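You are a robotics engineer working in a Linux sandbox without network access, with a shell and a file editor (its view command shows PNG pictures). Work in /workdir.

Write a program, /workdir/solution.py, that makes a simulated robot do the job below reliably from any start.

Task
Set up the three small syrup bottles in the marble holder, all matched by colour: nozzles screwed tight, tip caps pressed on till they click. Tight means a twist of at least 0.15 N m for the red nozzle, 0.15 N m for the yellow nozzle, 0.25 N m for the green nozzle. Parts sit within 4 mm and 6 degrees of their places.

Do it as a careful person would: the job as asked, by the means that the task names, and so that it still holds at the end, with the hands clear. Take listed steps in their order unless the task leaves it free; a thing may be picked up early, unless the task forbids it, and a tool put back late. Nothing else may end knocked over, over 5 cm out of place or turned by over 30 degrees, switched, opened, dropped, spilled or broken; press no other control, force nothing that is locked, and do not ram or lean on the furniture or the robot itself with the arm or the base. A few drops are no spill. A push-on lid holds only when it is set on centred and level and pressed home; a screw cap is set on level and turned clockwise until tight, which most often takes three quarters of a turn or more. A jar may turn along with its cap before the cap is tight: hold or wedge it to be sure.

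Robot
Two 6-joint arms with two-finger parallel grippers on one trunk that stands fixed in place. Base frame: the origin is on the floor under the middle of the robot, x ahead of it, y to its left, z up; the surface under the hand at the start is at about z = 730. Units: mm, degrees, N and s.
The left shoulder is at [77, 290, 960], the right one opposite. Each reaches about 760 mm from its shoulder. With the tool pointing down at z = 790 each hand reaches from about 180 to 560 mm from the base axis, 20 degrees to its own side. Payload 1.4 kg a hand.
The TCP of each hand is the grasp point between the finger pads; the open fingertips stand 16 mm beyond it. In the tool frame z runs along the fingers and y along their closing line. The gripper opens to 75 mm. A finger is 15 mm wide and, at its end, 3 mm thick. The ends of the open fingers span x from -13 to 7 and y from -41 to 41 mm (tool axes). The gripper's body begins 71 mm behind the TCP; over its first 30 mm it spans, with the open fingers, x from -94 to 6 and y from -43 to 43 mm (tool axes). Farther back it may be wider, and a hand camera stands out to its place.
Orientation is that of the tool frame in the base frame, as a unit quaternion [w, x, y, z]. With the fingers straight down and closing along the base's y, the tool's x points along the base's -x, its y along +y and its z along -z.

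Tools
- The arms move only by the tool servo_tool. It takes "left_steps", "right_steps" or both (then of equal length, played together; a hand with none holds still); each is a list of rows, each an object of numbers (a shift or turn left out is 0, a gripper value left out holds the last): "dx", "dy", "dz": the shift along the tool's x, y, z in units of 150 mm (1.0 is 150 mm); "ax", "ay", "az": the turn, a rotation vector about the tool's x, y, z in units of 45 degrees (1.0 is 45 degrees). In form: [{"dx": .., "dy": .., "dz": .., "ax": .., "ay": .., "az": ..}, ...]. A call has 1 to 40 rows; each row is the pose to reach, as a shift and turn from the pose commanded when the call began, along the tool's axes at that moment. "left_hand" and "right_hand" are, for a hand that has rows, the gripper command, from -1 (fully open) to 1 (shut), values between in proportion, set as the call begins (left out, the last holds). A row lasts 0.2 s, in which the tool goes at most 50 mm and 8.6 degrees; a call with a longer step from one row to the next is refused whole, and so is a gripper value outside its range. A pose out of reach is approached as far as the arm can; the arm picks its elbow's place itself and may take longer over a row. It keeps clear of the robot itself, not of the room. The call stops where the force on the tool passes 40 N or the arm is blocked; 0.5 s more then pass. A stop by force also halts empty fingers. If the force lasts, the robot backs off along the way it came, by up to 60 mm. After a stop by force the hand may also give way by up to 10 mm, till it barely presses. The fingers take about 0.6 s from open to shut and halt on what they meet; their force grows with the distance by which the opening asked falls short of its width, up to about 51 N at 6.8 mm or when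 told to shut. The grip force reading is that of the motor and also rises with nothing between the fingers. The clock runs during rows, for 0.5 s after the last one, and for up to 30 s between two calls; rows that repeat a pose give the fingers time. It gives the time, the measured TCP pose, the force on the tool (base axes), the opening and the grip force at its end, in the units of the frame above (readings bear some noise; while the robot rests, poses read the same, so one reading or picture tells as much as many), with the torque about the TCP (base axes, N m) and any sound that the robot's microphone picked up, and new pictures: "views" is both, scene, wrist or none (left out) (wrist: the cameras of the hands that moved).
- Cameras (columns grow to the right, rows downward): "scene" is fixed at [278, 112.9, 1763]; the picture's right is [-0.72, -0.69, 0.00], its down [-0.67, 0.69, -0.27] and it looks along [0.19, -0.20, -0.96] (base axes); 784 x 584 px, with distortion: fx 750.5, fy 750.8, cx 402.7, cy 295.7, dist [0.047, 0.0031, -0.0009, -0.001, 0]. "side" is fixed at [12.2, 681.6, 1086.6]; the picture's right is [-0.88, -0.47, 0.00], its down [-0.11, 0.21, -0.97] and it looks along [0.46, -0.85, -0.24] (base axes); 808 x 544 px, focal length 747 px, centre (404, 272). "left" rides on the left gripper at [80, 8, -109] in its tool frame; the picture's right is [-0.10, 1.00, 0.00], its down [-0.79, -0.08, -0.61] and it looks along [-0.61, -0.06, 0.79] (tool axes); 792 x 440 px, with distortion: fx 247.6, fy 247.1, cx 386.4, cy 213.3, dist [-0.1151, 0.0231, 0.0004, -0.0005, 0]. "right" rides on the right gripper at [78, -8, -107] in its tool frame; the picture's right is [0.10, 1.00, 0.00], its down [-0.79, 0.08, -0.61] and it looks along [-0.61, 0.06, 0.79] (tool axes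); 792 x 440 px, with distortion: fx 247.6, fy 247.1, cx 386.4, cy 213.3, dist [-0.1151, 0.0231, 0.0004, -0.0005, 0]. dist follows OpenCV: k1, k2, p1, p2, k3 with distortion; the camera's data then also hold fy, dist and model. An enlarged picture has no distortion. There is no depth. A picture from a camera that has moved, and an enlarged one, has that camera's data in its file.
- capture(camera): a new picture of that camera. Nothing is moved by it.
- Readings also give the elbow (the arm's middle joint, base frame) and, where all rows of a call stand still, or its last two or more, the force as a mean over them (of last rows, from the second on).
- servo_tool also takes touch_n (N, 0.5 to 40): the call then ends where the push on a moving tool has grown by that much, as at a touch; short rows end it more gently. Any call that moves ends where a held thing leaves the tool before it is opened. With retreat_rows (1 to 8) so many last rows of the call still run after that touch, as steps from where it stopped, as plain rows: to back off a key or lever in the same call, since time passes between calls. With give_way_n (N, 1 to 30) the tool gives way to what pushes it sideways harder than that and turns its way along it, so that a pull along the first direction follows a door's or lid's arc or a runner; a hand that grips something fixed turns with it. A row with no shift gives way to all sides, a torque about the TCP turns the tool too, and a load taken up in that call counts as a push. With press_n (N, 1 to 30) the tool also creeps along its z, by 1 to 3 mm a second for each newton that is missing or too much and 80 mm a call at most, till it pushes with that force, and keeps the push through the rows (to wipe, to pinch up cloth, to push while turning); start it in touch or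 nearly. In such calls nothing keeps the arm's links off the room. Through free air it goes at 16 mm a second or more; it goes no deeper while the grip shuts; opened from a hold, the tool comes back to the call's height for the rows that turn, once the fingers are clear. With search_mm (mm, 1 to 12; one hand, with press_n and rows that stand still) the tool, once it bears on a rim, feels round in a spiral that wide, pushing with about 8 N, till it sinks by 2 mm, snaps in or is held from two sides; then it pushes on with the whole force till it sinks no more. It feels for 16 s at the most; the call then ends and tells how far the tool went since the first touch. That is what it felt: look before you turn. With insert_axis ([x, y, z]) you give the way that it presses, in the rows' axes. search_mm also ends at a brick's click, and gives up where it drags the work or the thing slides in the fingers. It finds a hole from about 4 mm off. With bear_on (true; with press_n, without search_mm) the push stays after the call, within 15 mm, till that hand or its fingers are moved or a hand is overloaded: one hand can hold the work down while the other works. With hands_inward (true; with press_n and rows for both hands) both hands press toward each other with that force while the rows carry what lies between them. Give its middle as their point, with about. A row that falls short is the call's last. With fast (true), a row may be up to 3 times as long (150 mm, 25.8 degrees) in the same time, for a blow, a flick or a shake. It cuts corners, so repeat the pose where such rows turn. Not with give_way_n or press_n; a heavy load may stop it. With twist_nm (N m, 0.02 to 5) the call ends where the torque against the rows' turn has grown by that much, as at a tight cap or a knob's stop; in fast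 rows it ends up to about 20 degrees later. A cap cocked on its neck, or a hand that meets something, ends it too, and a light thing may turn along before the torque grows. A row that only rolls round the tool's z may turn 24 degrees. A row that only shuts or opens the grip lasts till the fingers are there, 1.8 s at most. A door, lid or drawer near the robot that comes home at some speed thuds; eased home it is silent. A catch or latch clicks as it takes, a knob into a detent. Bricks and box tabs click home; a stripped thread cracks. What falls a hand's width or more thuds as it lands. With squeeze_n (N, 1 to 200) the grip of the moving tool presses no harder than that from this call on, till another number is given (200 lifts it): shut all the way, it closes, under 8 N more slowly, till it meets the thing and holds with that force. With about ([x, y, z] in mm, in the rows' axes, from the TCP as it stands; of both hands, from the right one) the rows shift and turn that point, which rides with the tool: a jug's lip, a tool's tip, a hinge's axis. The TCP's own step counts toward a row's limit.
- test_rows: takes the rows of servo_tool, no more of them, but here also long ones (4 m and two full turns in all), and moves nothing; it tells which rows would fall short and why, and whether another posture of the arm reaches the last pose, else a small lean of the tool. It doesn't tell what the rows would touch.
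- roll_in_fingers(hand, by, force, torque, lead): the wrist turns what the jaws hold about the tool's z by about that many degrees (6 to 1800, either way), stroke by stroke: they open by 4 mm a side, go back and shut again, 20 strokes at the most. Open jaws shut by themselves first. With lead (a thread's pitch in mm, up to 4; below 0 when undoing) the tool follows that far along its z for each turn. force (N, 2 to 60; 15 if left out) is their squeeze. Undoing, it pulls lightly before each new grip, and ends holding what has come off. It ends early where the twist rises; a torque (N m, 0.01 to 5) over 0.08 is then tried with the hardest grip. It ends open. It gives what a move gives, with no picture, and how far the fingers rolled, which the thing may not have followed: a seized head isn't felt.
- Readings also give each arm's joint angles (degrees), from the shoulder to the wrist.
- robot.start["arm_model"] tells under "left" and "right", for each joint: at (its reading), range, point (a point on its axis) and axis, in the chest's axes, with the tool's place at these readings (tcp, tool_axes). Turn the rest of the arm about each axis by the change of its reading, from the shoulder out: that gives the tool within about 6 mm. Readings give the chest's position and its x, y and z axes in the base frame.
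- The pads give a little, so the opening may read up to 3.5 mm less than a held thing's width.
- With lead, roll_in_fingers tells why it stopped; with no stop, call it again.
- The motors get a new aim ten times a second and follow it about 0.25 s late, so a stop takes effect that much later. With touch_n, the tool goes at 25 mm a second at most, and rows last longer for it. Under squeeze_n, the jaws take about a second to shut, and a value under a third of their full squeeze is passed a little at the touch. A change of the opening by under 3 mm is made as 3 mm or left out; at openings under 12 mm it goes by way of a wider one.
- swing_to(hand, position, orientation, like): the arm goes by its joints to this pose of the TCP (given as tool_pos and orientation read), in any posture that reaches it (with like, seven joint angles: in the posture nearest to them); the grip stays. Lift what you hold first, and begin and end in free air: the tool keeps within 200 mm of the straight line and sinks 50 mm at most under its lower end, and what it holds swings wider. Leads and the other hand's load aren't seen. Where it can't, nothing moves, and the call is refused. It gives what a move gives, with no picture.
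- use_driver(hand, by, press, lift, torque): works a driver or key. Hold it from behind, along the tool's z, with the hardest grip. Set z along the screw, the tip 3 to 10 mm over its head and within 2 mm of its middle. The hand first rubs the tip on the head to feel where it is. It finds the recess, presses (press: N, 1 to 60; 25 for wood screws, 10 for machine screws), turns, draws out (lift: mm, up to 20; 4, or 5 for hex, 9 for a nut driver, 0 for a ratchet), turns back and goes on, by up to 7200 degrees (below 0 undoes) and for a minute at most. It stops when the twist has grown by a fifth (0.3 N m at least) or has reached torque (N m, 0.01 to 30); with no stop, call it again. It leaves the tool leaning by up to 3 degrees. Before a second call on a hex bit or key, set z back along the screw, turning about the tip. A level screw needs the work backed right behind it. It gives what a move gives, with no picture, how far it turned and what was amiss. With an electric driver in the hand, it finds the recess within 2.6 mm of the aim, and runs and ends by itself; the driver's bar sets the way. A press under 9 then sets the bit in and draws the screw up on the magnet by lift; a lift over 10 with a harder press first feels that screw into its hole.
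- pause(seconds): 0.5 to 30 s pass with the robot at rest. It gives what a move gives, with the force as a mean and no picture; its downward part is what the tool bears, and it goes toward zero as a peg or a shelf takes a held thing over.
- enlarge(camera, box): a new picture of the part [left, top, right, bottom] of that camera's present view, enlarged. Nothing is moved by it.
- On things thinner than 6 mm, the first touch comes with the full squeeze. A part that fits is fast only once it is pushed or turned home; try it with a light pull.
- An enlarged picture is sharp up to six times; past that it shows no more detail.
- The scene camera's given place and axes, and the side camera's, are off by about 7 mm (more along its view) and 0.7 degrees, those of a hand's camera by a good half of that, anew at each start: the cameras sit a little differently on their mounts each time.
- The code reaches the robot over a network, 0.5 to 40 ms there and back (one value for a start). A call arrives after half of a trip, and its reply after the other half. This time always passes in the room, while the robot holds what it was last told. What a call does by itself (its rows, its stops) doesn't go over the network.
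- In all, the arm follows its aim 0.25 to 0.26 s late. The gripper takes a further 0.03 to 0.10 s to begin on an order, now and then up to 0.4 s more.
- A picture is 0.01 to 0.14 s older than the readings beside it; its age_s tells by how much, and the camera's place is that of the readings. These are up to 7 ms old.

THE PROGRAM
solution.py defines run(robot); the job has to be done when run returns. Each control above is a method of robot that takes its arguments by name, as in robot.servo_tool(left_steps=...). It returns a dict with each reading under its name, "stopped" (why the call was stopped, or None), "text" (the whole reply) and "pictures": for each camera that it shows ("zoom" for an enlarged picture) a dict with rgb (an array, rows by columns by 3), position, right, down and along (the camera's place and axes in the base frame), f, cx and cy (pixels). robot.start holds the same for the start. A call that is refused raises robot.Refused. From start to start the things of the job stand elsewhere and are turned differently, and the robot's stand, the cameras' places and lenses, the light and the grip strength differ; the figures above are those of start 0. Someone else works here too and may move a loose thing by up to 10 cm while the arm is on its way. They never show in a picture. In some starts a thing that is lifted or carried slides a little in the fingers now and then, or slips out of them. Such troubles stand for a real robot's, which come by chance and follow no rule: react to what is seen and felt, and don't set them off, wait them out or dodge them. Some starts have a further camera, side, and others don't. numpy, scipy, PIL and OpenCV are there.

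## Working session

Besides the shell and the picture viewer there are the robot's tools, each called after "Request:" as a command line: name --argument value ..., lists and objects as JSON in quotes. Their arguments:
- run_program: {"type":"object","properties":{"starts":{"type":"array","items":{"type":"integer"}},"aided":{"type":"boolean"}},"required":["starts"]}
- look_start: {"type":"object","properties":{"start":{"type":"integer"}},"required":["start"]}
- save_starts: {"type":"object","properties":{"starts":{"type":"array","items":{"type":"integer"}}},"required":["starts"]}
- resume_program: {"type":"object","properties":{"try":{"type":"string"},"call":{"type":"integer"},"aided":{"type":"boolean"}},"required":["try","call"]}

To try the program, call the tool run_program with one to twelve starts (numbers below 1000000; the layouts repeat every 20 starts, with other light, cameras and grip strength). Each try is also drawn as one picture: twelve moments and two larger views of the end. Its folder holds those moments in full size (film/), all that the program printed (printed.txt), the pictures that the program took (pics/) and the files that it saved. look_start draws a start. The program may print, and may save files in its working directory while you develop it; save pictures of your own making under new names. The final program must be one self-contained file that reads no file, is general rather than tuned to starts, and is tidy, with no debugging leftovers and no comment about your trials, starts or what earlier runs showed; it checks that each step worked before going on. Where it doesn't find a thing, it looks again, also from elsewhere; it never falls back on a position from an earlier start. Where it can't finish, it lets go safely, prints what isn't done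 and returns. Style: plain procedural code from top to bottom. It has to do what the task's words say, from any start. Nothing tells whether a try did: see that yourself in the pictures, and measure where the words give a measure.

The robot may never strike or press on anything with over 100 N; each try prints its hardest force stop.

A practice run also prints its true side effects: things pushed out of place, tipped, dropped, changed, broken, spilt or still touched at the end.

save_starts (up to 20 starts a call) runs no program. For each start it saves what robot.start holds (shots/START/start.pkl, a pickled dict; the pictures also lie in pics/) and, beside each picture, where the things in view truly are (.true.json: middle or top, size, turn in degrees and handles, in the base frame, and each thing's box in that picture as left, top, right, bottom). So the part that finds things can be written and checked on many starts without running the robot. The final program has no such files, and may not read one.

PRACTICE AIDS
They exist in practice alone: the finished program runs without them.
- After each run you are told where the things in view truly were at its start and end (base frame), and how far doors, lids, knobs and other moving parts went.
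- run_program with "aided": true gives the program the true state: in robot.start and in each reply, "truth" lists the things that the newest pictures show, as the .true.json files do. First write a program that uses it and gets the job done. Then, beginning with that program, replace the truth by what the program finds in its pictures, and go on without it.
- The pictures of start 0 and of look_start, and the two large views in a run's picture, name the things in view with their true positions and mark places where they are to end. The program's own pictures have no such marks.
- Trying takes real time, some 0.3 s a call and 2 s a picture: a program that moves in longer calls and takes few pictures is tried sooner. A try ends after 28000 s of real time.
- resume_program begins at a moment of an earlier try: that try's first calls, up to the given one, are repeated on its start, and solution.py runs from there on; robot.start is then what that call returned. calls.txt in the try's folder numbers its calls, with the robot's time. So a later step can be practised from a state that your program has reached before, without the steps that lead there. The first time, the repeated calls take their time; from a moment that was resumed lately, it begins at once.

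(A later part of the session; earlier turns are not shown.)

View /workdir/dev/v.png

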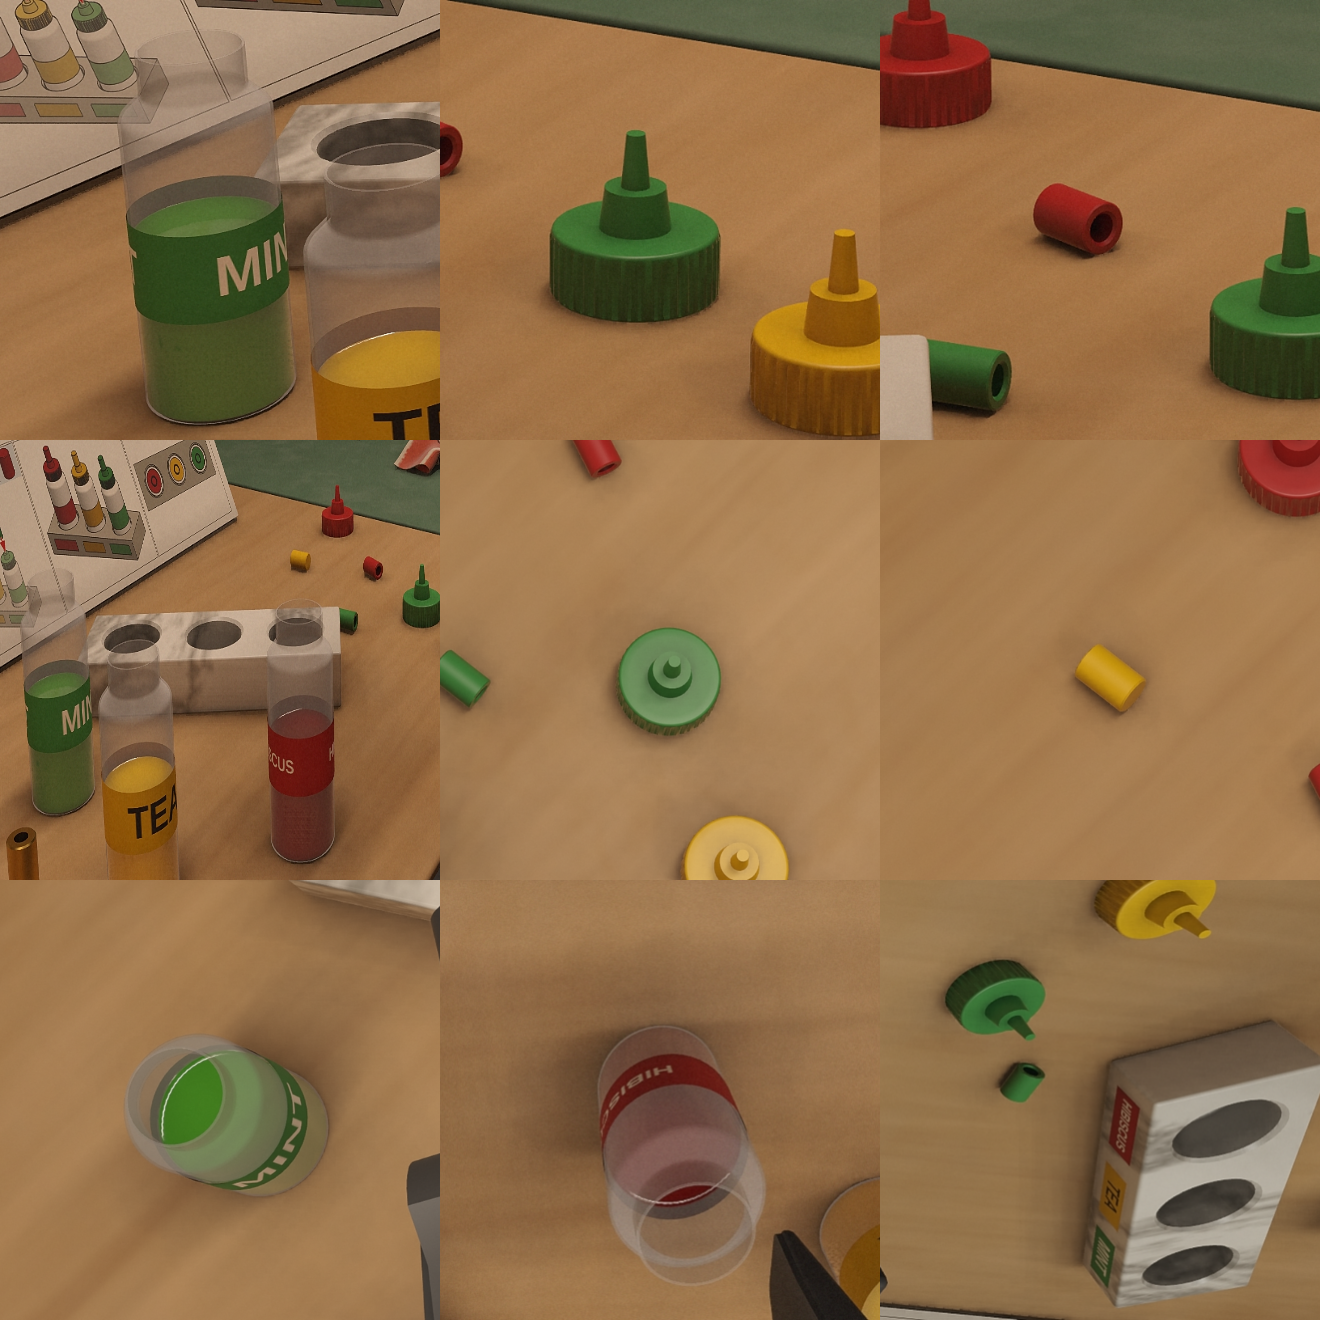

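```bash
cd /workdir; cat > dev/lib.py <<'E'
import numpy as np, cv2, json, pickle, glob
from scipy.spatial.transform import Rotation as Rot
from scipy.optimize import least_squares
np.set_printoptions(precision=2,suppress=True,linewidth=170)
def rv(v): return Rot.from_rotvec(v).as_matrix()
def log(R): return Rot.from_matrix(R).as_rotvec()
def quat(q): return Rot.from_quat([q[1],q[2],q[3],q[0]]).as_matrix()
def camR(p):
    R=np.array([p['right'],p['down'],p['along']],float).T
    U,_,V=np.linalg.svd(R); return U@V
def project(p,X,R=None,c=None):
    R=camR(p) if R is None else R; c=np.array(p['position']) if c is None else c
    d=(np.asarray(X,float)-c)@R
    x=d[...,0]/d[...,2]; y=d[...,1]/d[...,2]
    if 'dist' in p:
        k1,k2,p1,p2,k3=p['dist']; r2=x*x+y*y; g=1+k1*r2+k2*r2*r2+k3*r2**3
        x,y=x*g+2*p1*x*y+p2*(r2+2*x*x), y*g+p1*(r2+2*y*y)+2*p2*x*y
    return np.stack([p['cx']+p['f']*x,p['cy']+p.get('fy',p['f'])*y],-1)
def rings(prof,n=48):
    a=np.arange(n)*2*np.pi/n
    return np.vstack([np.c_[r*np.cos(a),r*np.sin(a),np.full(n,z)] for r,z in prof])
def thing_pts(t):
    n=t['name']; c=np.array(t['centre'])
    if 'nozzle' in n and t['tilt']==0:
        return rings([(19.5,-19.3),(19.5,-4),(2.2,19.5)])+c+[0,0,.4]
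    if 'bottle' in n and t['tilt']==0:
        return rings([(23.3,-60),(23.3,37),(16.5,60)])+c
    if 'holder' in n:
        P=np.array([[x,y,z] for x in(-115,115) for y in(-38,38) for z in(-18,18)],float)
        return P@rv([0,0,np.radians(t['yaw'])]).T+c
    if 'cup' in n: return rings([(25,-25),(28,25)])+c
    return None
def fit_boxes(p,things,use=('nozzle','bottle','holder')):
    h,w=(440,792) if p['f']<300 else (584,784)
    items=[(thing_pts(t),np.array(t['box'],float)) for t in things if 'box' in t and any(u in t['name'] for u in use) and thing_pts(t) is not None and t['box'][0]>0 and t['box'][2]<w and t['box'][1]>0 and t['box'][3]<h]
    if len(items)<3: return None
    R0=camR(p); c0=np.array(p['position'])
    def res(x):
        R=rv(np.radians(x[:3]))@R0; c=c0+x[3:]; o=[]
        for P,b in items:
            u=project(p,P,R,c); o+=list(np.r_[u.min(0),u.max(0)]-b)
        return np.array(o)
    s=least_squares(res,np.zeros(6),loss='soft_l1')
    return s.x, np.sqrt(np.mean(s.fun**2)), len(items), s.fun.reshape(-1,4)
def fk(m,q):
    R=np.eye(3); t=np.zeros(3)
    for i in range(7):
        if i==2: continue
        Ri=rv(np.array(m['axis'][i])/np.linalg.norm(m['axis'][i])*np.radians(q[i]-m['at'][i])); pi=np.array(m['point'][i])
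        t=t+R@(pi-Ri@pi); R=R@Ri
    return R@np.array(m['tool_axes']).T, R@np.array(m['tcp'])+t+[0,0,960.1]
E
cat > dev/t1.py <<'E'
from lib import *
for s in range(20):
    st=pickle.load(open(f'../shots/{s}/start.pkl','rb'))
    for c in ['scene','left','right']:
        p=st['pictures'][c]; th=json.load(open(f'../shots/{s}/pics/000_{c}.true.json'))['things']
        r=fit_boxes(p,th)
        if r is None: continue
        x=r[0]; e=''
        if c!='scene':
            tcp=np.array(st[c+'_tool_pos']); e=rv(np.radians(x[:3]))@(tcp-p['position'])+p['position']+x[3:]-tcp
        print(s,c,x,'rms %.2f'%r[1],r[2],e)
st=pickle.load(open('../shots/0/start.pkl','rb'))
for h in('left','right'):
    m=st['arm_model'][h]
    print(h, fk(m,[0,0,0,90,90,90,0]))
    for s in (2,3,7):
        s2=pickle.load(open(f'../shots/{s}/start.pkl','rb'))
        print(fk(m,s2[h+'_joint angles'])[1]-s2[h+'_tool_pos'], s2['arm_model'][h]['point'][0])
E
cd dev; python3 t1.py
```

```text
0 scene [-0.24 -0.52 -0.02 -4.15  2.82 -1.97] rms 0.54 6 
0 left [-1.46  1.77  1.25  0.21 -0.91 -3.14] rms 1.54 7 [-3.01 -2.05 -5.3 ]
0 right [-0.28 -1.42  0.65 -6.52 -4.53  1.04] rms 0.57 4 [-3.93 -4.13  3.01]
1 scene [-0.2   0.37  0.04 -9.74 -7.27  2.39] rms 0.32 7 
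1 left [ 2.94 -1.55  1.78 -1.32 -3.87 -7.55] rms 11.33 7 [ 1.74  4.21 -5.56]
1 right [ 1.78  0.14  0.11 -2.79  0.53  5.75] rms 1.97 7 [-3.07  4.09  5.88]
2 scene [  0.64  -0.69  -0.8  -16.98   6.24   6.15] rms 0.46 7 
2 left [-0.51 -0.78  0.14  0.39  1.49 -1.02] rms 5.27 6 [1.88 0.72 0.13]
2 right [-1.49  2.09  1.31 -4.17 -2.29  4.2 ] rms 1.11 7 [-8.39 -3.38  1.15]
3 scene [ -0.49   0.54  -0.17  14.    11.12 -12.12] rms 0.49 7 
3 left [ -1.67   2.65   0.4    0.13 -10.9   20.87] rms 5.49 7 [ -4.96 -13.6   17.52]
3 right [-3.3  -2.92  6.51  1.09 -8.62 -9.78] rms 1.21 5 [ 5.74 -5.32 -5.95]
4 scene [-0.95 -0.61  0.6   6.81 15.44  5.66] rms 1.87 7 
4 left [-1.45  1.9   0.35  0.63  2.31  6.4 ] rms 14.33 7 [-2.99 -0.02  4.04]
4 right [ 0.33  0.24  4.23 -7.54 -3.93  2.22] rms 8.58 7 [-8.92  2.52  1.96]
5 scene [-0.04  0.16  0.34 -5.51 -1.82 -1.73] rms 0.45 7 
5 left [ 1.54 -2.05  0.46 -2.16 -0.05 -8.06] rms 2.35 6 [ 1.79  3.53 -5.33]
5 right [  1.16  -0.93   5.73  -5.43 -10.98   0.84] rms 10.71 7 [-4.99 -0.86  2.39]
6 scene [-0.03 -0.21 -0.2  -2.76 -2.9  -5.03] rms 0.38 7 
6 left [-1.68  0.03  2.06  4.46 -7.3  -2.4 ] rms 2.06 7 [ 4.6  -7.59 -2.29]
6 right [  0.98  -4.58   2.2  -12.62   8.84  -8.66] rms 0.73 7 [-4.38 13.83 -1.93]
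7 scene [ -0.28  -0.72   0.37  -4.58   0.25 -10.  ] rms 0.55 7 
7 left [ 0.89 -0.27  0.99 -0.68 -3.09  8.08] rms 3.38 7 [-0.08 -0.01  8.39]
7 right [ 1.84  1.06  0.12 -6.48 -3.64 14.58] rms 0.51 7 [-8.47 -0.04 13.49]
8 scene [  0.57  -0.81   0.23 -12.21   9.41   0.57] rms 0.42 7 
8 left [-3.91  3.5  -1.4  12.77 -2.43  6.92] rms 0.57 6 [  5.59 -11.98   3.12]
8 right [ -1.64  -0.84   2.67 -11.16   4.7   10.23] rms 5.20 7 [-10.02   5.33  11.12]
9 scene [-0.38 -0.29  0.39 -7.87  6.66  8.96] rms 0.48 7 
9 left [-1.72 -3.41  1.66 -4.29 -5.73 -1.02] rms 6.73 7 [ 2.44 -6.66  4.05]
9 right [ 1.8   1.1  -2.94 -4.38  1.    5.08] rms 14.88 7 [-6.09  0.38  3.79]
10 scene [-0.44  0.41  0.12 -8.72 11.33 -0.38] rms 2.23 7 
10 left [ 3.9  -0.14 -0.44  0.28 -5.05  3.79] rms 0.78 7 [0.51 1.78 3.63]
10 right [ -2.07  -4.13  -2.47 -11.28  -7.48  -8.27] rms 0.53 4 [ -3.5  -14.96  -2.29]
11 scene [-0.96  0.4   0.13 11.3   6.05 -6.51] rms 1.69 6 
11 left [-0.53 -3.92  1.07 -9.28 -2.6   0.55] rms 1.00 6 [-1.75 -2.06  6.24]
11 right [-2.47  1.26  1.61  6.49 -2.26  1.22] rms 0.77 7 [ 3.86 -4.78 -0.84]
12 scene [ 0.51  0.43 -0.27 -5.59 -0.5  -5.35] rms 0.38 7 
12 left [  2.33  -3.82  -0.56  -9.94 -11.84   3.65] rms 6.80 7 [-2.82 -8.28  8.96]
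12 right [-0.94  1.12  3.06 15.69 -3.99 -3.26] rms 0.67 5 [13.08 -1.6  -4.94]
13 scene [ 0.13  0.11 -0.7  -6.38 -0.36 -8.71] rms 0.42 7 
13 left [ 0.37  0.48  3.46 -2.   -4.7  11.78] rms 8.90 6 [-2.64  0.89 11.07]
13 right [-0.67 -3.49  0.56 -1.45  3.84 -9.4 ] rms 11.29 7 [ 5.06  3.39 -4.51]
14 scene [-0.34  0.03 -0.24  1.59 -2.36 13.88] rms 4.55 7 
14 left [-0.05 -0.28 -1.97 -6.07  9.11 -4.42] rms 1.33 7 [-5.85  6.26 -4.03]
14 right [-1.51  0.2  -2.06  2.2  -1.25  3.16] rms 0.57 4 [ 1.91 -7.01  2.8 ]
15 scene [ 0.51 -0.96  0.15 -1.91 -9.75 -7.26] rms 5.75 7 
15 left [  2.07   1.43   2.27   2.72 -10.01   2.61] rms 7.33 7 [ 0.13 -2.9   0.49]
15 right [  1.68  -1.79  -1.37 -14.7    6.85   0.42] rms 0.83 7 [-11.11   8.12   3.18]
16 scene [  0.39   0.18   0.02   0.79 -21.38   4.44] rms 7.62 7 
16 left [  0.72  -2.56   2.68 -11.77  -7.98  -2.84] rms 0.63 7 [-6.61 -2.76  0.76]
16 right [ 2.17  0.7  -2.27  4.88  2.88 -5.91] rms 0.24 4 [ 3.85  3.93 -6.57]
17 scene [ -0.67   0.26  -0.29   2.75  12.57 -12.09] rms 1.42 7 
17 left [-0.75  2.03 -3.07  0.12  9.99  2.12] rms 6.43 7 [-4.39  4.37 -0.49]
17 right [-3.23 -2.15  1.75 -4.67 -6.98  5.43] rms 0.41 5 [ -0.74 -10.5    8.34]
18 scene [ 0.34  0.92  0.04 -5.29  8.54 13.12] rms 2.97 6 
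18 left [-2.1  -1.56 -2.84 -7.13  6.38 -5.27] rms 2.23 7 [-4.71 -1.57 -2.68]
18 right [ 1.05  0.41 -0.91  2.84 -0.36  2.9 ] rms 10.62 7 [2.16 0.41 2.47]
19 scene [-0.81 -0.88  0.63 -1.59  7.01  8.93] rms 0.47 7 
19 left [ 1.35 -1.25  1.15  0.47  3.37 -1.06] rms 11.07 7 [2.96 7.57 0.6 ]
19 right [ 0.38  0.25 -1.42 -3.9   4.18 -0.79] rms 7.06 7 [-4.18  2.93 -1.09]
left (array([[-1.,  0., -0.],
       [ 0.,  1., -0.],
       [ 0., -0., -1.]]), array([ 281.05,  299.97, 1043.81]))
[-0.14  0.06  0.13] [60.0, 300.0, -40.9]
[-0.29 -0.05  0.05] [60.0, 300.0, -40.9]
[-0.19 -0.05  0.11] [60.0, 300.0, -40.9]
right (array([[-1., -0.,  0.],
       [-0.,  1.,  0.],
       [-0.,  0., -1.]]), array([ 281.06, -299.95, 1043.75]))
[-0.08  0.26 -0.37] [60.0, -300.0, -40.9]
[0.53 0.27 0.42] [60.0, -300.0, -40.9]
[ 0.01  0.18 -0.05] [60.0, -300.0, -40.9]
```

```bash
cd /workdir; cat > dev/exp.py <<'E'
import sys; sys.path.insert(0,'/workdir/dev')
from lib import *
import time
class Bot:
    def __init__(s,robot): s.r=robot; s.s=dict(robot.start); s.log=[]
    def upd(s,r):
        s.s.update({k:v for k,v in r.items() if k!='pictures'}); return r
    def pose(s,h): return quat(s.s[h+'_orientation']), np.array(s.s[h+'_tool_pos'])
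    def rows(s,h,dp,dw,step=35,ang=7):
        R,p=s.pose(h); d=R.T@dp; w=np.degrees(R.T@dw)
        n=int(max(1,np.ceil(np.linalg.norm(d)/step),np.ceil(np.linalg.norm(w)/ang)))
        return [dict(zip(('dx','dy','dz','ax','ay','az'),map(float,np.r_[d/150,w/45]*(i+1)/n))) for i in range(n)]
    def rel(s,h,dp,dw=(0,0,0),hold=0,step=35,ang=7,**k):
        rows=s.rows(h,np.array(dp,float),np.array(dw,float),step,ang); rows+= [rows[-1]]*hold
        return s.upd(s.r.servo_tool(**{h+'_steps':rows},**k))
    def goto(s,h,R,p,it=1,**k):
        for i in range(it):
            R0,p0=s.pose(h); r=s.rel(h,np.array(p)-p0,log(R@R0.T),**k)
        return r
    def grip(s,h,gap,**k):
        return s.upd(s.r.servo_tool(**{h+'_steps':[{}],h+'_hand':float(np.clip(1-2*gap/75,-1,1))},**k))
    def shot(s,cam,box=None,tag=''):
        r=s.r.capture(camera=cam) if box is None else s.r.enlarge(camera=cam,box=[int(round(b)) for b in box])
        p=list(r['pictures'].values())[0]; s.upd(r)
        s.log.append(dict(cam=cam,pic=p,tag=tag,state={k:v for k,v in s.s.items() if k not in('pictures','text')})); return p
    def truth(s): return {t['name']:t for t in s.s['truth']}
    def save(s,n='log.pkl'): pickle.dump(s.log,open(n,'wb'))
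def down(yaw=0,tilt=0,tilt_az=0):
    R=rv([0,0,np.radians(yaw)])@np.diag([-1.,1,-1])
    a=np.radians(tilt_az); return rv(np.radians(tilt)*np.array([np.sin(a),-np.cos(a),0]))@R
E
cat > solution.py <<'E'
import sys; sys.path.insert(0,'/workdir/dev')
from exp import *
def run(robot):
    b=Bot(robot); h='right'
    def show(tag,R,p):
        R0,p0=b.pose(h); print(tag,'err',p0-p,np.degrees(log(R0@R.T)),'F',b.s[h+'_wrist_force'],b.s[h+'_ft_torque'],'q',b.s[h+'_joint angles'],'t',b.s['t'],b.s['stopped'])
    R=down(0); p=np.array([430,-200,900.])
    for i in range(5):
        t0=time.time(); r=b.goto(h,R,p); show('goto %.2f'%(time.time()-t0),R,p)
    print(r['text'])
    for ax in range(3):
        for sg in (1,-1):
            out=[]
            for i in range(6):
                p0=b.pose(h)[1]; b.rel(h,np.eye(3)[ax]*sg*1.5); out.append(b.pose(h)[1]-p0)
            print('steps',ax,sg,*out)
    p=np.array([450,-100,850.])
    for i in range(5):
        r=b.goto(h,R,p); show('goto',R,p)
    r=b.upd(robot.pause(seconds=3)); show('pause',R,p); print(r['text'])
    R=down(60)
    for i in range(4):
        r=b.goto(h,R,p); show('goto',R,p)
    p=np.array([650,-150,850.]); R=down(10,45,10)
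    for i in range(4):
        r=b.goto(h,R,p); show('goto',R,p)
    print(robot.capture(camera='right')['text'])
    print(robot.test_rows(right_steps=[{'dz':2.0}])['text'])
E
```

```text
(no output)
```

Request:
run_program --starts '[0]'

```text
start 0: the program ran to its end; ended at 50 s after 57 calls; force stops 0; side effects: none; picture: runs/003_start0/film.png
truly, at the start (base frame, mm): syrup holder middle [516.0, 60.0, 748.0], turned 32.0 degrees; small hibiscus syrup bottle middle [348.0, 172.0, 790.0], turned -35.0 degrees; small tea syrup bottle middle [416.0, 265.0, 790.0], turned -103.0 degrees; small mint syrup bottle middle [537.0, 222.0, 790.0], turned -72.0 degrees; red nozzle middle [576.0, -260.0, 749.0], turned -46.0 degrees; red tip cap middle [484.0, -183.0, 737.0], turned -21.0 degrees; yellow nozzle middle [331.0, -96.0, 749.0], turned -42.0 degrees; yellow tip cap middle [565.0, -159.0, 737.0], turned -176.0 degrees; green nozzle middle [398.0, -132.0, 749.0], turned 95.0 degrees; green tip cap middle [457.0, -78.0, 737.0], turned 5.0 degrees; infuser basket middle [324.0, -485.0, 757.0], turned -90.0 degrees; little teapot middle [367.0, -580.0, 771.0], turned 0.0 degrees; little cup middle [377.0, -405.0, 755.0], turned -90.0 degrees; little teapot lid middle [427.0, -485.0, 746.0], turned -90.0 degrees; timer pillar middle [384.0, 385.0, 787.0], turned -90.0 degrees; thumb nut middle [312.0, 395.0, 738.0], turned -90.0 degrees
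truly, at the end (base frame, mm): syrup holder middle [516.0, 60.0, 748.0], turned 32.0 degrees; small hibiscus syrup bottle middle [348.0, 172.0, 790.0], turned -35.0 degrees; small tea syrup bottle middle [416.0, 265.0, 790.0], turned -103.0 degrees; small mint syrup bottle middle [537.0, 222.0, 790.0], turned -72.0 degrees; red nozzle middle [576.0, -260.0, 749.0], turned -46.0 degrees; red tip cap middle [484.0, -183.0, 737.0], turned -21.0 degrees; yellow nozzle middle [331.0, -96.0, 749.0], turned -42.0 degrees; yellow tip cap middle [565.0, -159.0, 737.0], turned -176.0 degrees; green nozzle middle [398.0, -132.0, 749.0], turned 95.0 degrees; green tip cap middle [457.0, -78.0, 737.0], turned 5.0 degrees; leaflet middle [801.0, -14.0, 863.0], turned -91.0 degrees; timer pillar middle [384.0, 385.0, 787.0], turned -90.0 degrees; thumb nut middle [312.0, 395.0, 738.0], turned -90.0 degrees; peg board middle [384.0, 420.0, 747.0], turned -90.0 degrees; timer pillar middle [384.0, 455.0, 787.0], turned -90.0 degrees; little cup middle [377.0, -405.0, 755.0], turned -90.0 degrees
goto err [-0.2  0.5 -2. ] [0.   0.11 0.  ] F [-2.5, -1.1, -0.1] [0.01, -0.03, 0.03] q [24.8, 52.2, 0.0, 59.3, 68.7, 90.0, 24.7] t 36.4 None
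goto err [-0.2 -0.5 -1.2] [-0.11  0.23  0.  ] F [-1.9, -0.9, 0.3] [-0.03, -0.01, -0.01] q [24.7, 52.2, 0.0, 59.1, 69.0, 90.0, 24.7] t 37.1 None
pause err [-0.2 -0.5 -1.2] [-0.11  0.23  0.  ] F [-1.3, -1.1, 0.1] [0.02, 0.0, -0.01] q [24.7, 52.2, 0.0, 59.1, 69.0, 90.0, 24.7] t 40.7 None
t: 40.7
left_tool_pos: [305.7, 131.8, 957.4]
left_orientation: [-0.001, 0.002, 1.0, -0.003]
left_wrist_force: [-0.1, 0.7, 0.2]
left_mean force: [-0.15, -0.12, 0.05]
left_ft_torque: [-0.01, 0.0, 0.01]
left_finger_gap: 75.0
left_gripper_force: 0.1
left_joint angles: [30.0, 13.9, 0.0, 94.1, 72.0, 89.6, 29.8]
left_elbow: [132.0, 257.8, 1216.0]
right_tool_pos: [449.8, -100.5, 848.8]
right_orientation: [-0.002, 0.0, 1.0, -0.001]
right_wrist_force: [-1.3, -1.1, 0.1]
right_mean force: [-0.93, -0.58, -0.07]
right_ft_torque: [0.02, 0.0, -0.01]
right_finger_gap: 75.0
right_gripper_force: 0.0
right_joint angles: [24.7, 52.2, 0.0, 59.1, 69.0, 90.0, 24.7]
right_elbow: [268.0, -204.8, 1121.9]
chest position: [0.1, -0.0, 960.1]
chest axes: [[1.0, 0.0, 0.0], [0.0, 1.0, 0.0], [0.0, 0.0, 1.0]]
goto err [-0.9 -0.2 -2.7] [-0.29  0.5  -0.25] F [-0.6, -0.4, -0.6] [0.0, 0.02, -0.03] q [30.0, 51.9, 0.0, 60.0, 68.6, 90.0, -29.7] t 43.0 None
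goto err [-0.4 -0.1 -0.6] [ 0.06 -0.1   0.  ] F [-0.6, -0.8, -0.4] [0.0, -0.03, 0.0] q [30.1, 51.0, 0.0, 61.1, 67.7, 90.1, -29.9] t 43.8 None
goto err [ 0.  -1.2 -0.5] [ 0.16 -0.04 -0.1 ] F [-4.9, -2.3, -0.8] [0.0, -0.06, -0.03] q [29.9, 51.0, 0.0, 61.0, 67.9, 90.0, -30.0] t 44.5 None
goto err [1.5 1.4 3. ] [ 0.29 -0.5   0.26] F [-1.5, -2.0, -0.3] [-0.01, 0.0, -0.01] q [30.1, 51.0, 0.0, 60.1, 68.3, 90.0, -30.1] t 45.2 None
goto err [-0.9  4.2  2.7] [-0.09  0.26  0.65] F [-6.3, -2.3, 0.4] [-0.01, -0.05, 0.08] q [15.4, 52.1, 0.0, 67.2, 16.0, 93.4, 3.4] t 47.8 None
goto err [ 1.  -1.1  1.3] [ 0.   -0.2  -0.07] F [3.8, 1.5, 0.2] [0.0, 0.03, -0.04] q [14.8, 52.0, 0.0, 68.1, 14.8, 93.5, 3.5] t 48.5 None
goto err [ 0.2  1.  -0.4] [-0.01 -0.1  -0.07] F [-3.7, -0.7, 0.7] [-0.02, -0.04, 0.04] q [15.1, 52.1, 0.0, 68.2, 14.7, 93.6, 3.6] t 49.3 None
goto err [ 0.  -0.9 -1.5] [-0.01 -0.1  -0.07] F [-0.5, 0.3, 0.9] [0.01, -0.02, 0.04] q [14.9, 52.0, 0.0, 68.6, 14.4, 93.6, 3.5] t 50.0 None
taken
right hand would fall short: row 1 (row 1: the arm is stretched; short by 206.0 mm and 0.0 degrees; no clear posture reaches the last pose from here)
```

```bash
cd /workdir; head -16 runs/003_start0/printed.txt
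```

```text
goto 3.48 err [ 0.2 -0.6  1. ] [0.   0.   0.34] F [-4.9, -1.9, -1.4] [0.0, -0.09, 0.05] q [13.5, 36.2, 0.0, 74.9, 69.0, 90.0, 13.2] t 2.6 None
goto 0.78 err [ 1.2  0.1 -0.1] [ 0.11 -0.34 -0.11] F [-0.7, -0.7, -0.2] [-0.01, -0.01, 0.0] q [13.5, 36.2, 0.0, 75.0, 68.5, 90.0, 13.6] t 3.4 None
goto 0.82 err [-0.5 -0.4  0.1] [ 0.    0.23 -0.11] F [-0.3, -1.4, -0.7] [-0.02, 0.01, 0.02] q [13.5, 36.2, 0.0, 75.0, 69.0, 89.9, 13.6] t 4.1 None
goto 0.95 err [-0.5  0.1  0.1] [ 0.    0.23 -0.11] F [-1.7, 0.1, -0.6] [0.0, 0.01, 0.01] q [13.6, 36.2, 0.0, 75.0, 68.9, 89.9, 13.7] t 4.8 None
goto 0.93 err [-0.4  0.   0.1] [ 0.    0.23 -0.11] F [-0.7, -0.5, 0.4] [-0.01, 0.01, 0.02] q [13.6, 36.2, 0.0, 75.0, 68.9, 89.9, 13.6] t 5.6 None
t: 5.6
left_tool_pos: [305.7, 131.8, 957.4]
left_orientation: [-0.002, 0.002, 1.0, -0.003]
left_wrist_force: [-0.4, 0.8, 0.8]
left_ft_torque: [0.02, 0.02, -0.03]
left_finger_gap: 75.0
left_gripper_force: 0.2
left_joint angles: [30.0, 13.9, 0.0, 94.1, 72.0, 89.6, 29.8]
left_elbow: [132.0, 257.8, 1216.0]
right_tool_pos: [429.6, -200.0, 900.1]
right_orientation: [-0.002, 0.001, 1.0, 0.0]
```

```bash
cd /workdir; grep -E '^(steps|goto)' runs/003_start0/printed.txt | sed -n 6,15p | cut -c1-200
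```

```text
steps 0 1 [ 1.1  0.2 -0.1] [1.5 0.2 0.1] [ 2.1  0.5 -0.1] [ 1.6 -0.1  0.1] [ 1.8 -0.3 -0.3] [1.4 0.8 0. ]
steps 0 -1 [-0.2  0.   0. ] [-2.5  0.  -1.6] [-1.8  0.2 -0.6] [-2.2 -1.  -0.1] [-1.1  0.3 -1. ] [-1.1 -0.1  0.8]
steps 1 1 [-0.7  1.8 -0.5] [-0.2  0.5  0.1] [-0.2  1.7  0.2] [-0.5  1.9  0.2] [0.7 1.1 0.9] [-0.4  2.4 -0.2]
steps 1 -1 [ 0.3 -0.9  0. ] [ 0.1 -0.8  0.1] [-0.8 -1.4 -0.9] [ 0.2 -1.2 -0.1] [ 0.1 -1.3  0.2] [ 0.1 -1.9  0. ]
steps 2 1 [-0.3  0.   0.7] [-0.7 -0.2  0.9] [-0.3 -0.2  0.4] [1.1 0.5 2.2] [ 0.7 -0.3  1.6] [-0.9 -0.2  1.1]
steps 2 -1 [ 0.3 -0.2 -0.2] [ 0.3  0.5 -0.4] [-0.5 -0.3 -1.6] [ 0.3  0.4 -0.3] [ 0.4  0.  -1. ] [-0.4 -0.5 -1.6]
goto err [-0.2 -1.3  2.7] [ 0.34 -0.34  0.11] F [-1.0, -0.8, 0.5] [0.01, 0.01, 0.0] q [24.6, 51.1, 0.0, 60.1, 68.4, 89.9, 24.5] t 33.9 None
goto err [ 0.4 -0.1  0.3] [-0.11  0.    0.  ] F [-6.1, -2.9, -0.4] [0.02, -0.04, 0.02] q [24.7, 52.0, 0.0, 59.1, 68.9, 90.1, 24.7] t 34.6 None
goto err [ 0.9 -0.2  0.1] [-0.23 -0.23  0.  ] F [-1.1, -0.3, -0.5] [0.04, 0.01, 0.05] q [24.8, 52.0, 0.0, 59.0, 68.9, 90.2, 24.7] t 35.4 None
goto err [-0.2  0.5 -2. ] [0.   0.11 0.  ] F [-2.5, -1.1, -0.1] [0.01, -0.03, 0.03] q [24.8, 52.2, 0.0, 59.3, 68.7, 90.0, 24.7] t 36.4 None
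```

```bash
cd /workdir; cat > solution.py <<'E'
import sys; sys.path.insert(0,'/workdir/dev')
from exp import *
def run(robot):
    b=Bot(robot); h='left'
    b.goto('right',down(0),[256,-470,1000])
    side=robot.start['pictures']['side']
    for yaw in (28,-62):
        R=down(yaw); p=np.array([300,170,930.])
        b.goto(h,R,p,it=2)
        c=project(side,p+R@[-20,0,-110]); b.shot('side',[c[0]-200,c[1]-190,c[0]+200,c[1]+190],'body')
        c=project(side,p+R@[-30,0,-30]); b.shot('side',[c[0]-100,c[1]-80,c[0]+100,c[1]+80],'fing')
    b.grip(h,20)
    c=project(side,p+R@[-30,0,-30]); b.shot('side',[c[0]-100,c[1]-80,c[0]+100,c[1]+80],'fing')
    b.goto(h,down(0),[330,20,900])
    for g in (75,40,14,0):
        r=b.grip(h,g,); r=b.grip(h,g); print(g,b.s['left_finger_gap'],b.s['left_gripper_force'])
        b.shot(h,[250,140,540,300],'gap')
    b.save()
    print('done')
E
```

```text
(no output)
```

Request:
run_program --starts '[0]'

```text
start 0: the program crashed; ended at 3 s after 4 calls; force stops 0; side effects: none; picture: runs/004_start0/film.png
truly, at the start (base frame, mm): syrup holder middle [516.0, 60.0, 748.0], turned 32.0 degrees; small hibiscus syrup bottle middle [348.0, 172.0, 790.0], turned -35.0 degrees; small tea syrup bottle middle [416.0, 265.0, 790.0], turned -103.0 degrees; small mint syrup bottle middle [537.0, 222.0, 790.0], turned -72.0 degrees; red nozzle middle [576.0, -260.0, 749.0], turned -46.0 degrees; red tip cap middle [484.0, -183.0, 737.0], turned -21.0 degrees; yellow nozzle middle [331.0, -96.0, 749.0], turned -42.0 degrees; yellow tip cap middle [565.0, -159.0, 737.0], turned -176.0 degrees; green nozzle middle [398.0, -132.0, 749.0], turned 95.0 degrees; green tip cap middle [457.0, -78.0, 737.0], turned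 5.0 degrees; infuser basket middle [324.0, -485.0, 757.0], turned -90.0 degrees; little teapot middle [367.0, -580.0, 771.0], turned 0.0 degrees; little cup middle [377.0, -405.0, 755.0], turned -90.0 degrees; little teapot lid middle [427.0, -485.0, 746.0], turned -90.0 degrees; timer pillar middle [384.0, 385.0, 787.0], turned -90.0 degrees; thumb nut middle [312.0, 395.0, 738.0], turned -90.0 degrees
truly, at the end (base frame, mm): syrup holder middle [516.0, 60.0, 748.0], turned 32.0 degrees; small hibiscus syrup bottle middle [348.0, 172.0, 790.0], turned -35.0 degrees; small tea syrup bottle middle [416.0, 265.0, 790.0], turned -103.0 degrees; small mint syrup bottle middle [537.0, 222.0, 790.0], turned -72.0 degrees; red nozzle middle [576.0, -260.0, 749.0], turned -46.0 degrees; red tip cap middle [484.0, -183.0, 737.0], turned -21.0 degrees; yellow nozzle middle [331.0, -96.0, 749.0], turned -42.0 degrees; yellow tip cap middle [565.0, -159.0, 737.0], turned -176.0 degrees; green nozzle middle [398.0, -132.0, 749.0], turned 95.0 degrees; green tip cap middle [457.0, -78.0, 737.0], turned 5.0 degrees; infuser basket middle [324.0, -485.0, 757.0], turned -90.0 degrees; timer pillar middle [384.0, 385.0, 787.0], turned -90.0 degrees; little teapot middle [367.0, -580.0, 771.0], turned 0.0 degrees; little cup middle [377.0, -405.0, 755.0], turned -90.0 degrees; thumb nut middle [312.0, 395.0, 738.0], turned -90.0 degrees; little teapot lid middle [427.0, -485.0, 746.0], turned -90.0 degrees
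Traceback (most recent call last):
  File "solution.py", line 10, in run
    c=project(side,p+R@[-20,0,-110]); b.shot('side',[c[0]-200,c[1]-190,c[0]+200,c[1]+190],'body')
                                      ~~~~~~^^^^^^^^^^^^^^^^^^^^^^^^^^^^^^^^^^^^^^^^^^^^^^^^^^^^^
  File "/workdir/dev/exp.py", line 23, in shot
    r=s.r.capture(camera=cam) if box is None else s.r.enlarge(camera=cam,box=[int(round(b)) for b in box])
                                                  ~~~~~~~~~~~^^^^^^^^^^^^^^^^^^^^^^^^^^^^^^^^^^^^^^^^^^^^^
Refused: -42 is not a number from 0 to 544
```

```bash
cd /workdir/dev; cat > t2.py <<'E'
from lib import *
L=pickle.load(open(sorted(glob.glob('../runs/*/log.pkl'))[-1],'rb'))
ims=[]
for i,e in enumerate(L[:4]):
    p=e['pic']; st=e['state']; R=quat(st['left_orientation']); t=np.array(st['left_tool_pos'])
    # resample onto tool plane, 1 px = k mm
    big=e['tag']=='body'; k=0.6 if big else 0.25
    u,v=np.meshgrid(np.arange(680),np.arange(560))
    a=(u-340)*k+(-30 if i<2 else 0); z=(v-520)*k+(10 if big else 15)
    X=t+z[...,None]*R[:,2]+a[...,None]*(R[:,0] if i<2 else R[:,1])+(0 if i<2 else R[:,0]*(0))
    m=project(p,X).astype(np.float32)
    im=cv2.remap(p['rgb'][:,:,::-1],m[...,0],m[...,1],cv2.INTER_LINEAR)
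    im=(255*(im/255.)**0.6).astype(np.uint8)
    st_=50 if big else 20
    for g in range(-400,400,st_):
        x=int((g-(-30 if i<2 else 0))/k+340); y=int((g-(10 if big else 15))/k+520)
        cv2.line(im,(x,0),(x,560),(255,255,0),1); cv2.putText(im,str(g),(x+2,12),0,.4,(255,255,0))
        cv2.line(im,(0,y),(680,y),(255,255,0),1); cv2.putText(im,str(g),(2,y-2),0,.4,(255,255,0))
    ims.append(im)
cv2.imwrite('v.png',np.vstack([np.hstack(ims[:2]),np.hstack(ims[2:])]))
cv2.imwrite('v2.png',np.vstack([np.hstack([e['pic']['rgb'][:,:,::-1] for e in L[j:j+2]]) for j in (5,7)]))
E
python3 t2.py
```

```text
Traceback (most recent call last):
  File "/workdir/dev/t2.py", line 2, in <module>
    L=pickle.load(open(sorted(glob.glob('../runs/*/log.pkl'))[-1],'rb'))
                       ~~~~~~~~~~~~~~~~~~~~~~~~~~~~~~~~~~~~~~^^^^
IndexError: list index out of range
```

View /workdir/dev/v.png

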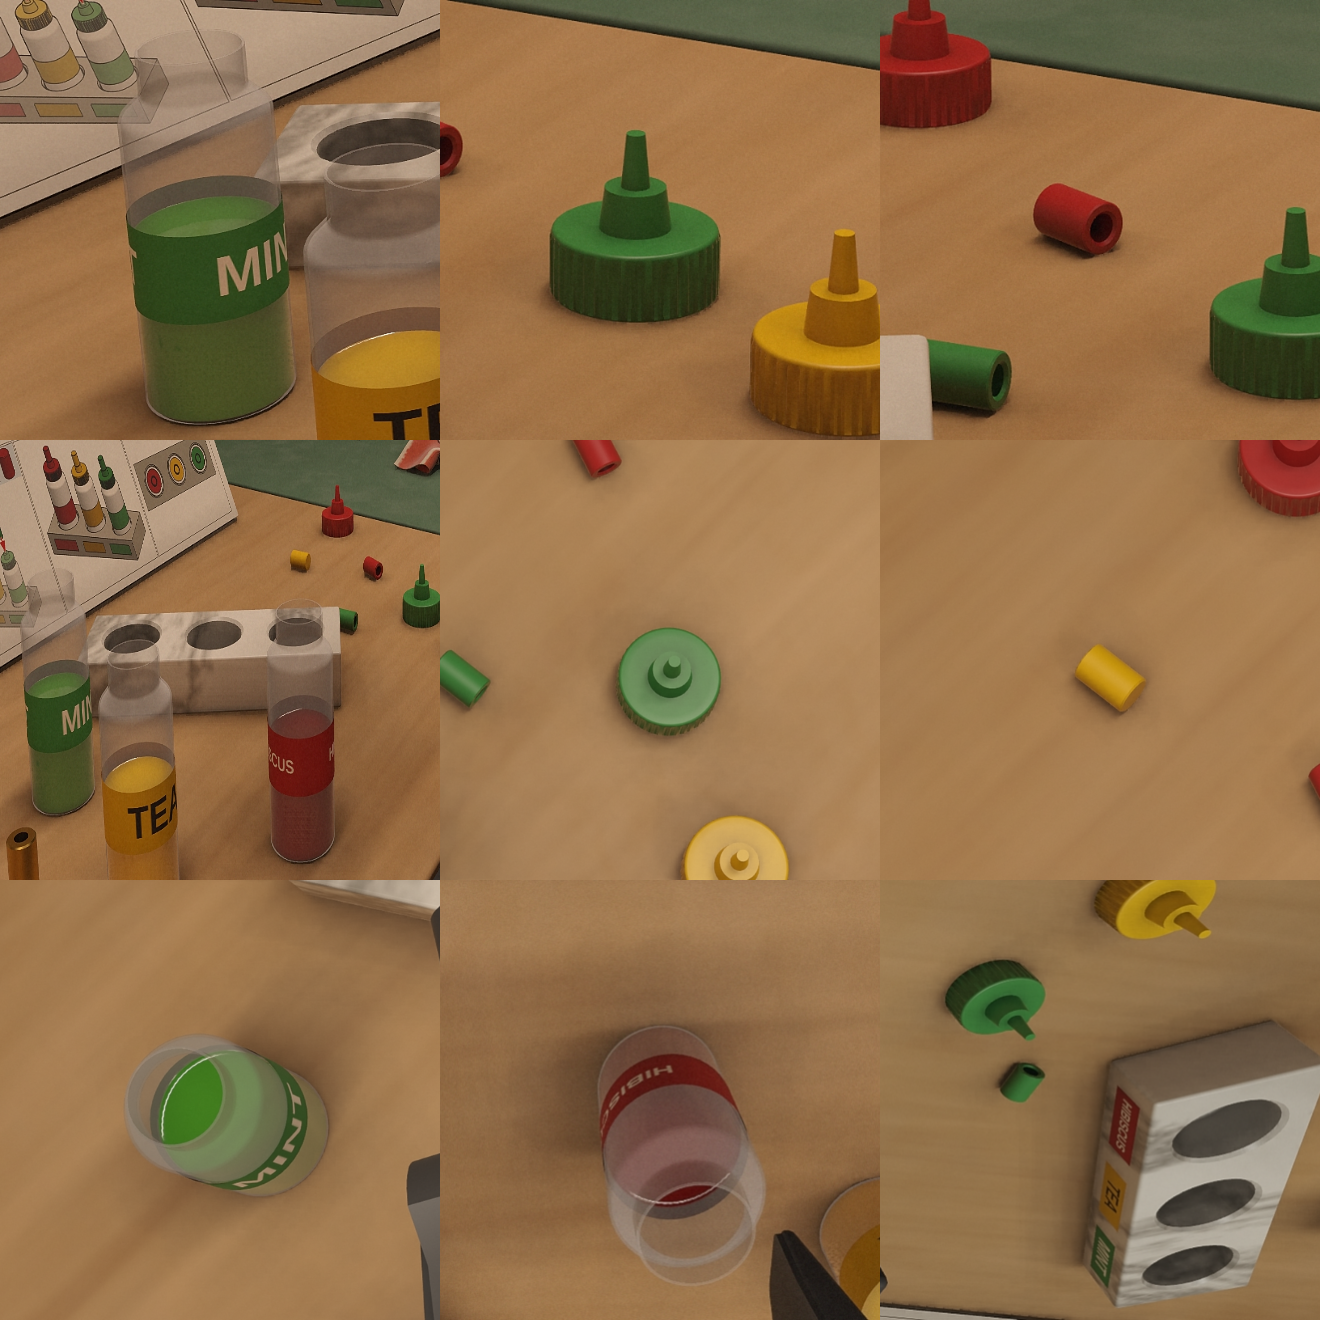

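View /workdir/dev/v2.png

```text
The path /workdir/dev/v2.png does not exist. Please provide a valid path.
```

```bash
cd /workdir; python3 - <<'E'
s=open('dev/exp.py').read()
s=s.replace("        r=s.r.capture(camera=cam) if box","        H,W=s.r.start['pictures'][cam]['rgb'].shape[:2]\n        if box is not None: box=np.clip(box,0,[W,H,W,H])\n        r=s.r.capture(camera=cam) if box")
open('dev/exp.py','w').write(s)
E
rm dev/v.png
```

```text
(no output)
```

Request:
run_program --starts '[0]'

```text
start 0: the program ran to its end; ended at 19 s after 24 calls; force stops 0; side effects: none; picture: runs/005_start0/film.png
truly, at the start (base frame, mm): syrup holder middle [516.0, 60.0, 748.0], turned 32.0 degrees; small hibiscus syrup bottle middle [348.0, 172.0, 790.0], turned -35.0 degrees; small tea syrup bottle middle [416.0, 265.0, 790.0], turned -103.0 degrees; small mint syrup bottle middle [537.0, 222.0, 790.0], turned -72.0 degrees; red nozzle middle [576.0, -260.0, 749.0], turned -46.0 degrees; red tip cap middle [484.0, -183.0, 737.0], turned -21.0 degrees; yellow nozzle middle [331.0, -96.0, 749.0], turned -42.0 degrees; yellow tip cap middle [565.0, -159.0, 737.0], turned -176.0 degrees; green nozzle middle [398.0, -132.0, 749.0], turned 95.0 degrees; green tip cap middle [457.0, -78.0, 737.0], turned 5.0 degrees; infuser basket middle [324.0, -485.0, 757.0], turned -90.0 degrees; little teapot middle [367.0, -580.0, 771.0], turned 0.0 degrees; little cup middle [377.0, -405.0, 755.0], turned -90.0 degrees; little teapot lid middle [427.0, -485.0, 746.0], turned -90.0 degrees; timer pillar middle [384.0, 385.0, 787.0], turned -90.0 degrees; thumb nut middle [312.0, 395.0, 738.0], turned -90.0 degrees
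truly, at the end (base frame, mm): syrup holder middle [516.0, 60.0, 748.0], turned 32.0 degrees; small hibiscus syrup bottle middle [348.0, 172.0, 790.0], turned -35.0 degrees; small tea syrup bottle middle [416.0, 265.0, 790.0], turned -103.0 degrees; small mint syrup bottle middle [537.0, 222.0, 790.0], turned -72.0 degrees; red nozzle middle [576.0, -260.0, 749.0], turned -46.0 degrees; red tip cap middle [484.0, -183.0, 737.0], turned -21.0 degrees; yellow nozzle middle [331.0, -96.0, 749.0], turned -42.0 degrees; yellow tip cap middle [565.0, -159.0, 737.0], turned -176.0 degrees; green nozzle middle [398.0, -132.0, 749.0], turned 95.0 degrees; green tip cap middle [457.0, -78.0, 737.0], turned 5.0 degrees; infuser basket middle [324.0, -485.0, 757.0], turned -90.0 degrees; little teapot middle [367.0, -580.0, 771.0], turned 0.0 degrees; little cup middle [377.0, -405.0, 755.0], turned -90.0 degrees; little teapot lid middle [427.0, -485.0, 746.0], turned -90.0 degrees; timer pillar middle [384.0, 385.0, 787.0], turned -90.0 degrees; napkin middle [552.0, -554.0, 752.0], its own corners [[603.0, -463.0, 735.0], [550.0, -521.0, 731.0], [509.0, -632.0, 731.0], [585.0, -545.0, 760.0]], 17% lying open
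75 74.8 0.0
40 39.8 0.0
14 13.8 0.0
0 0.0 40.0
done
```

```bash
cd /workdir/dev; python3 t2.py
```

```text
(no output)
```

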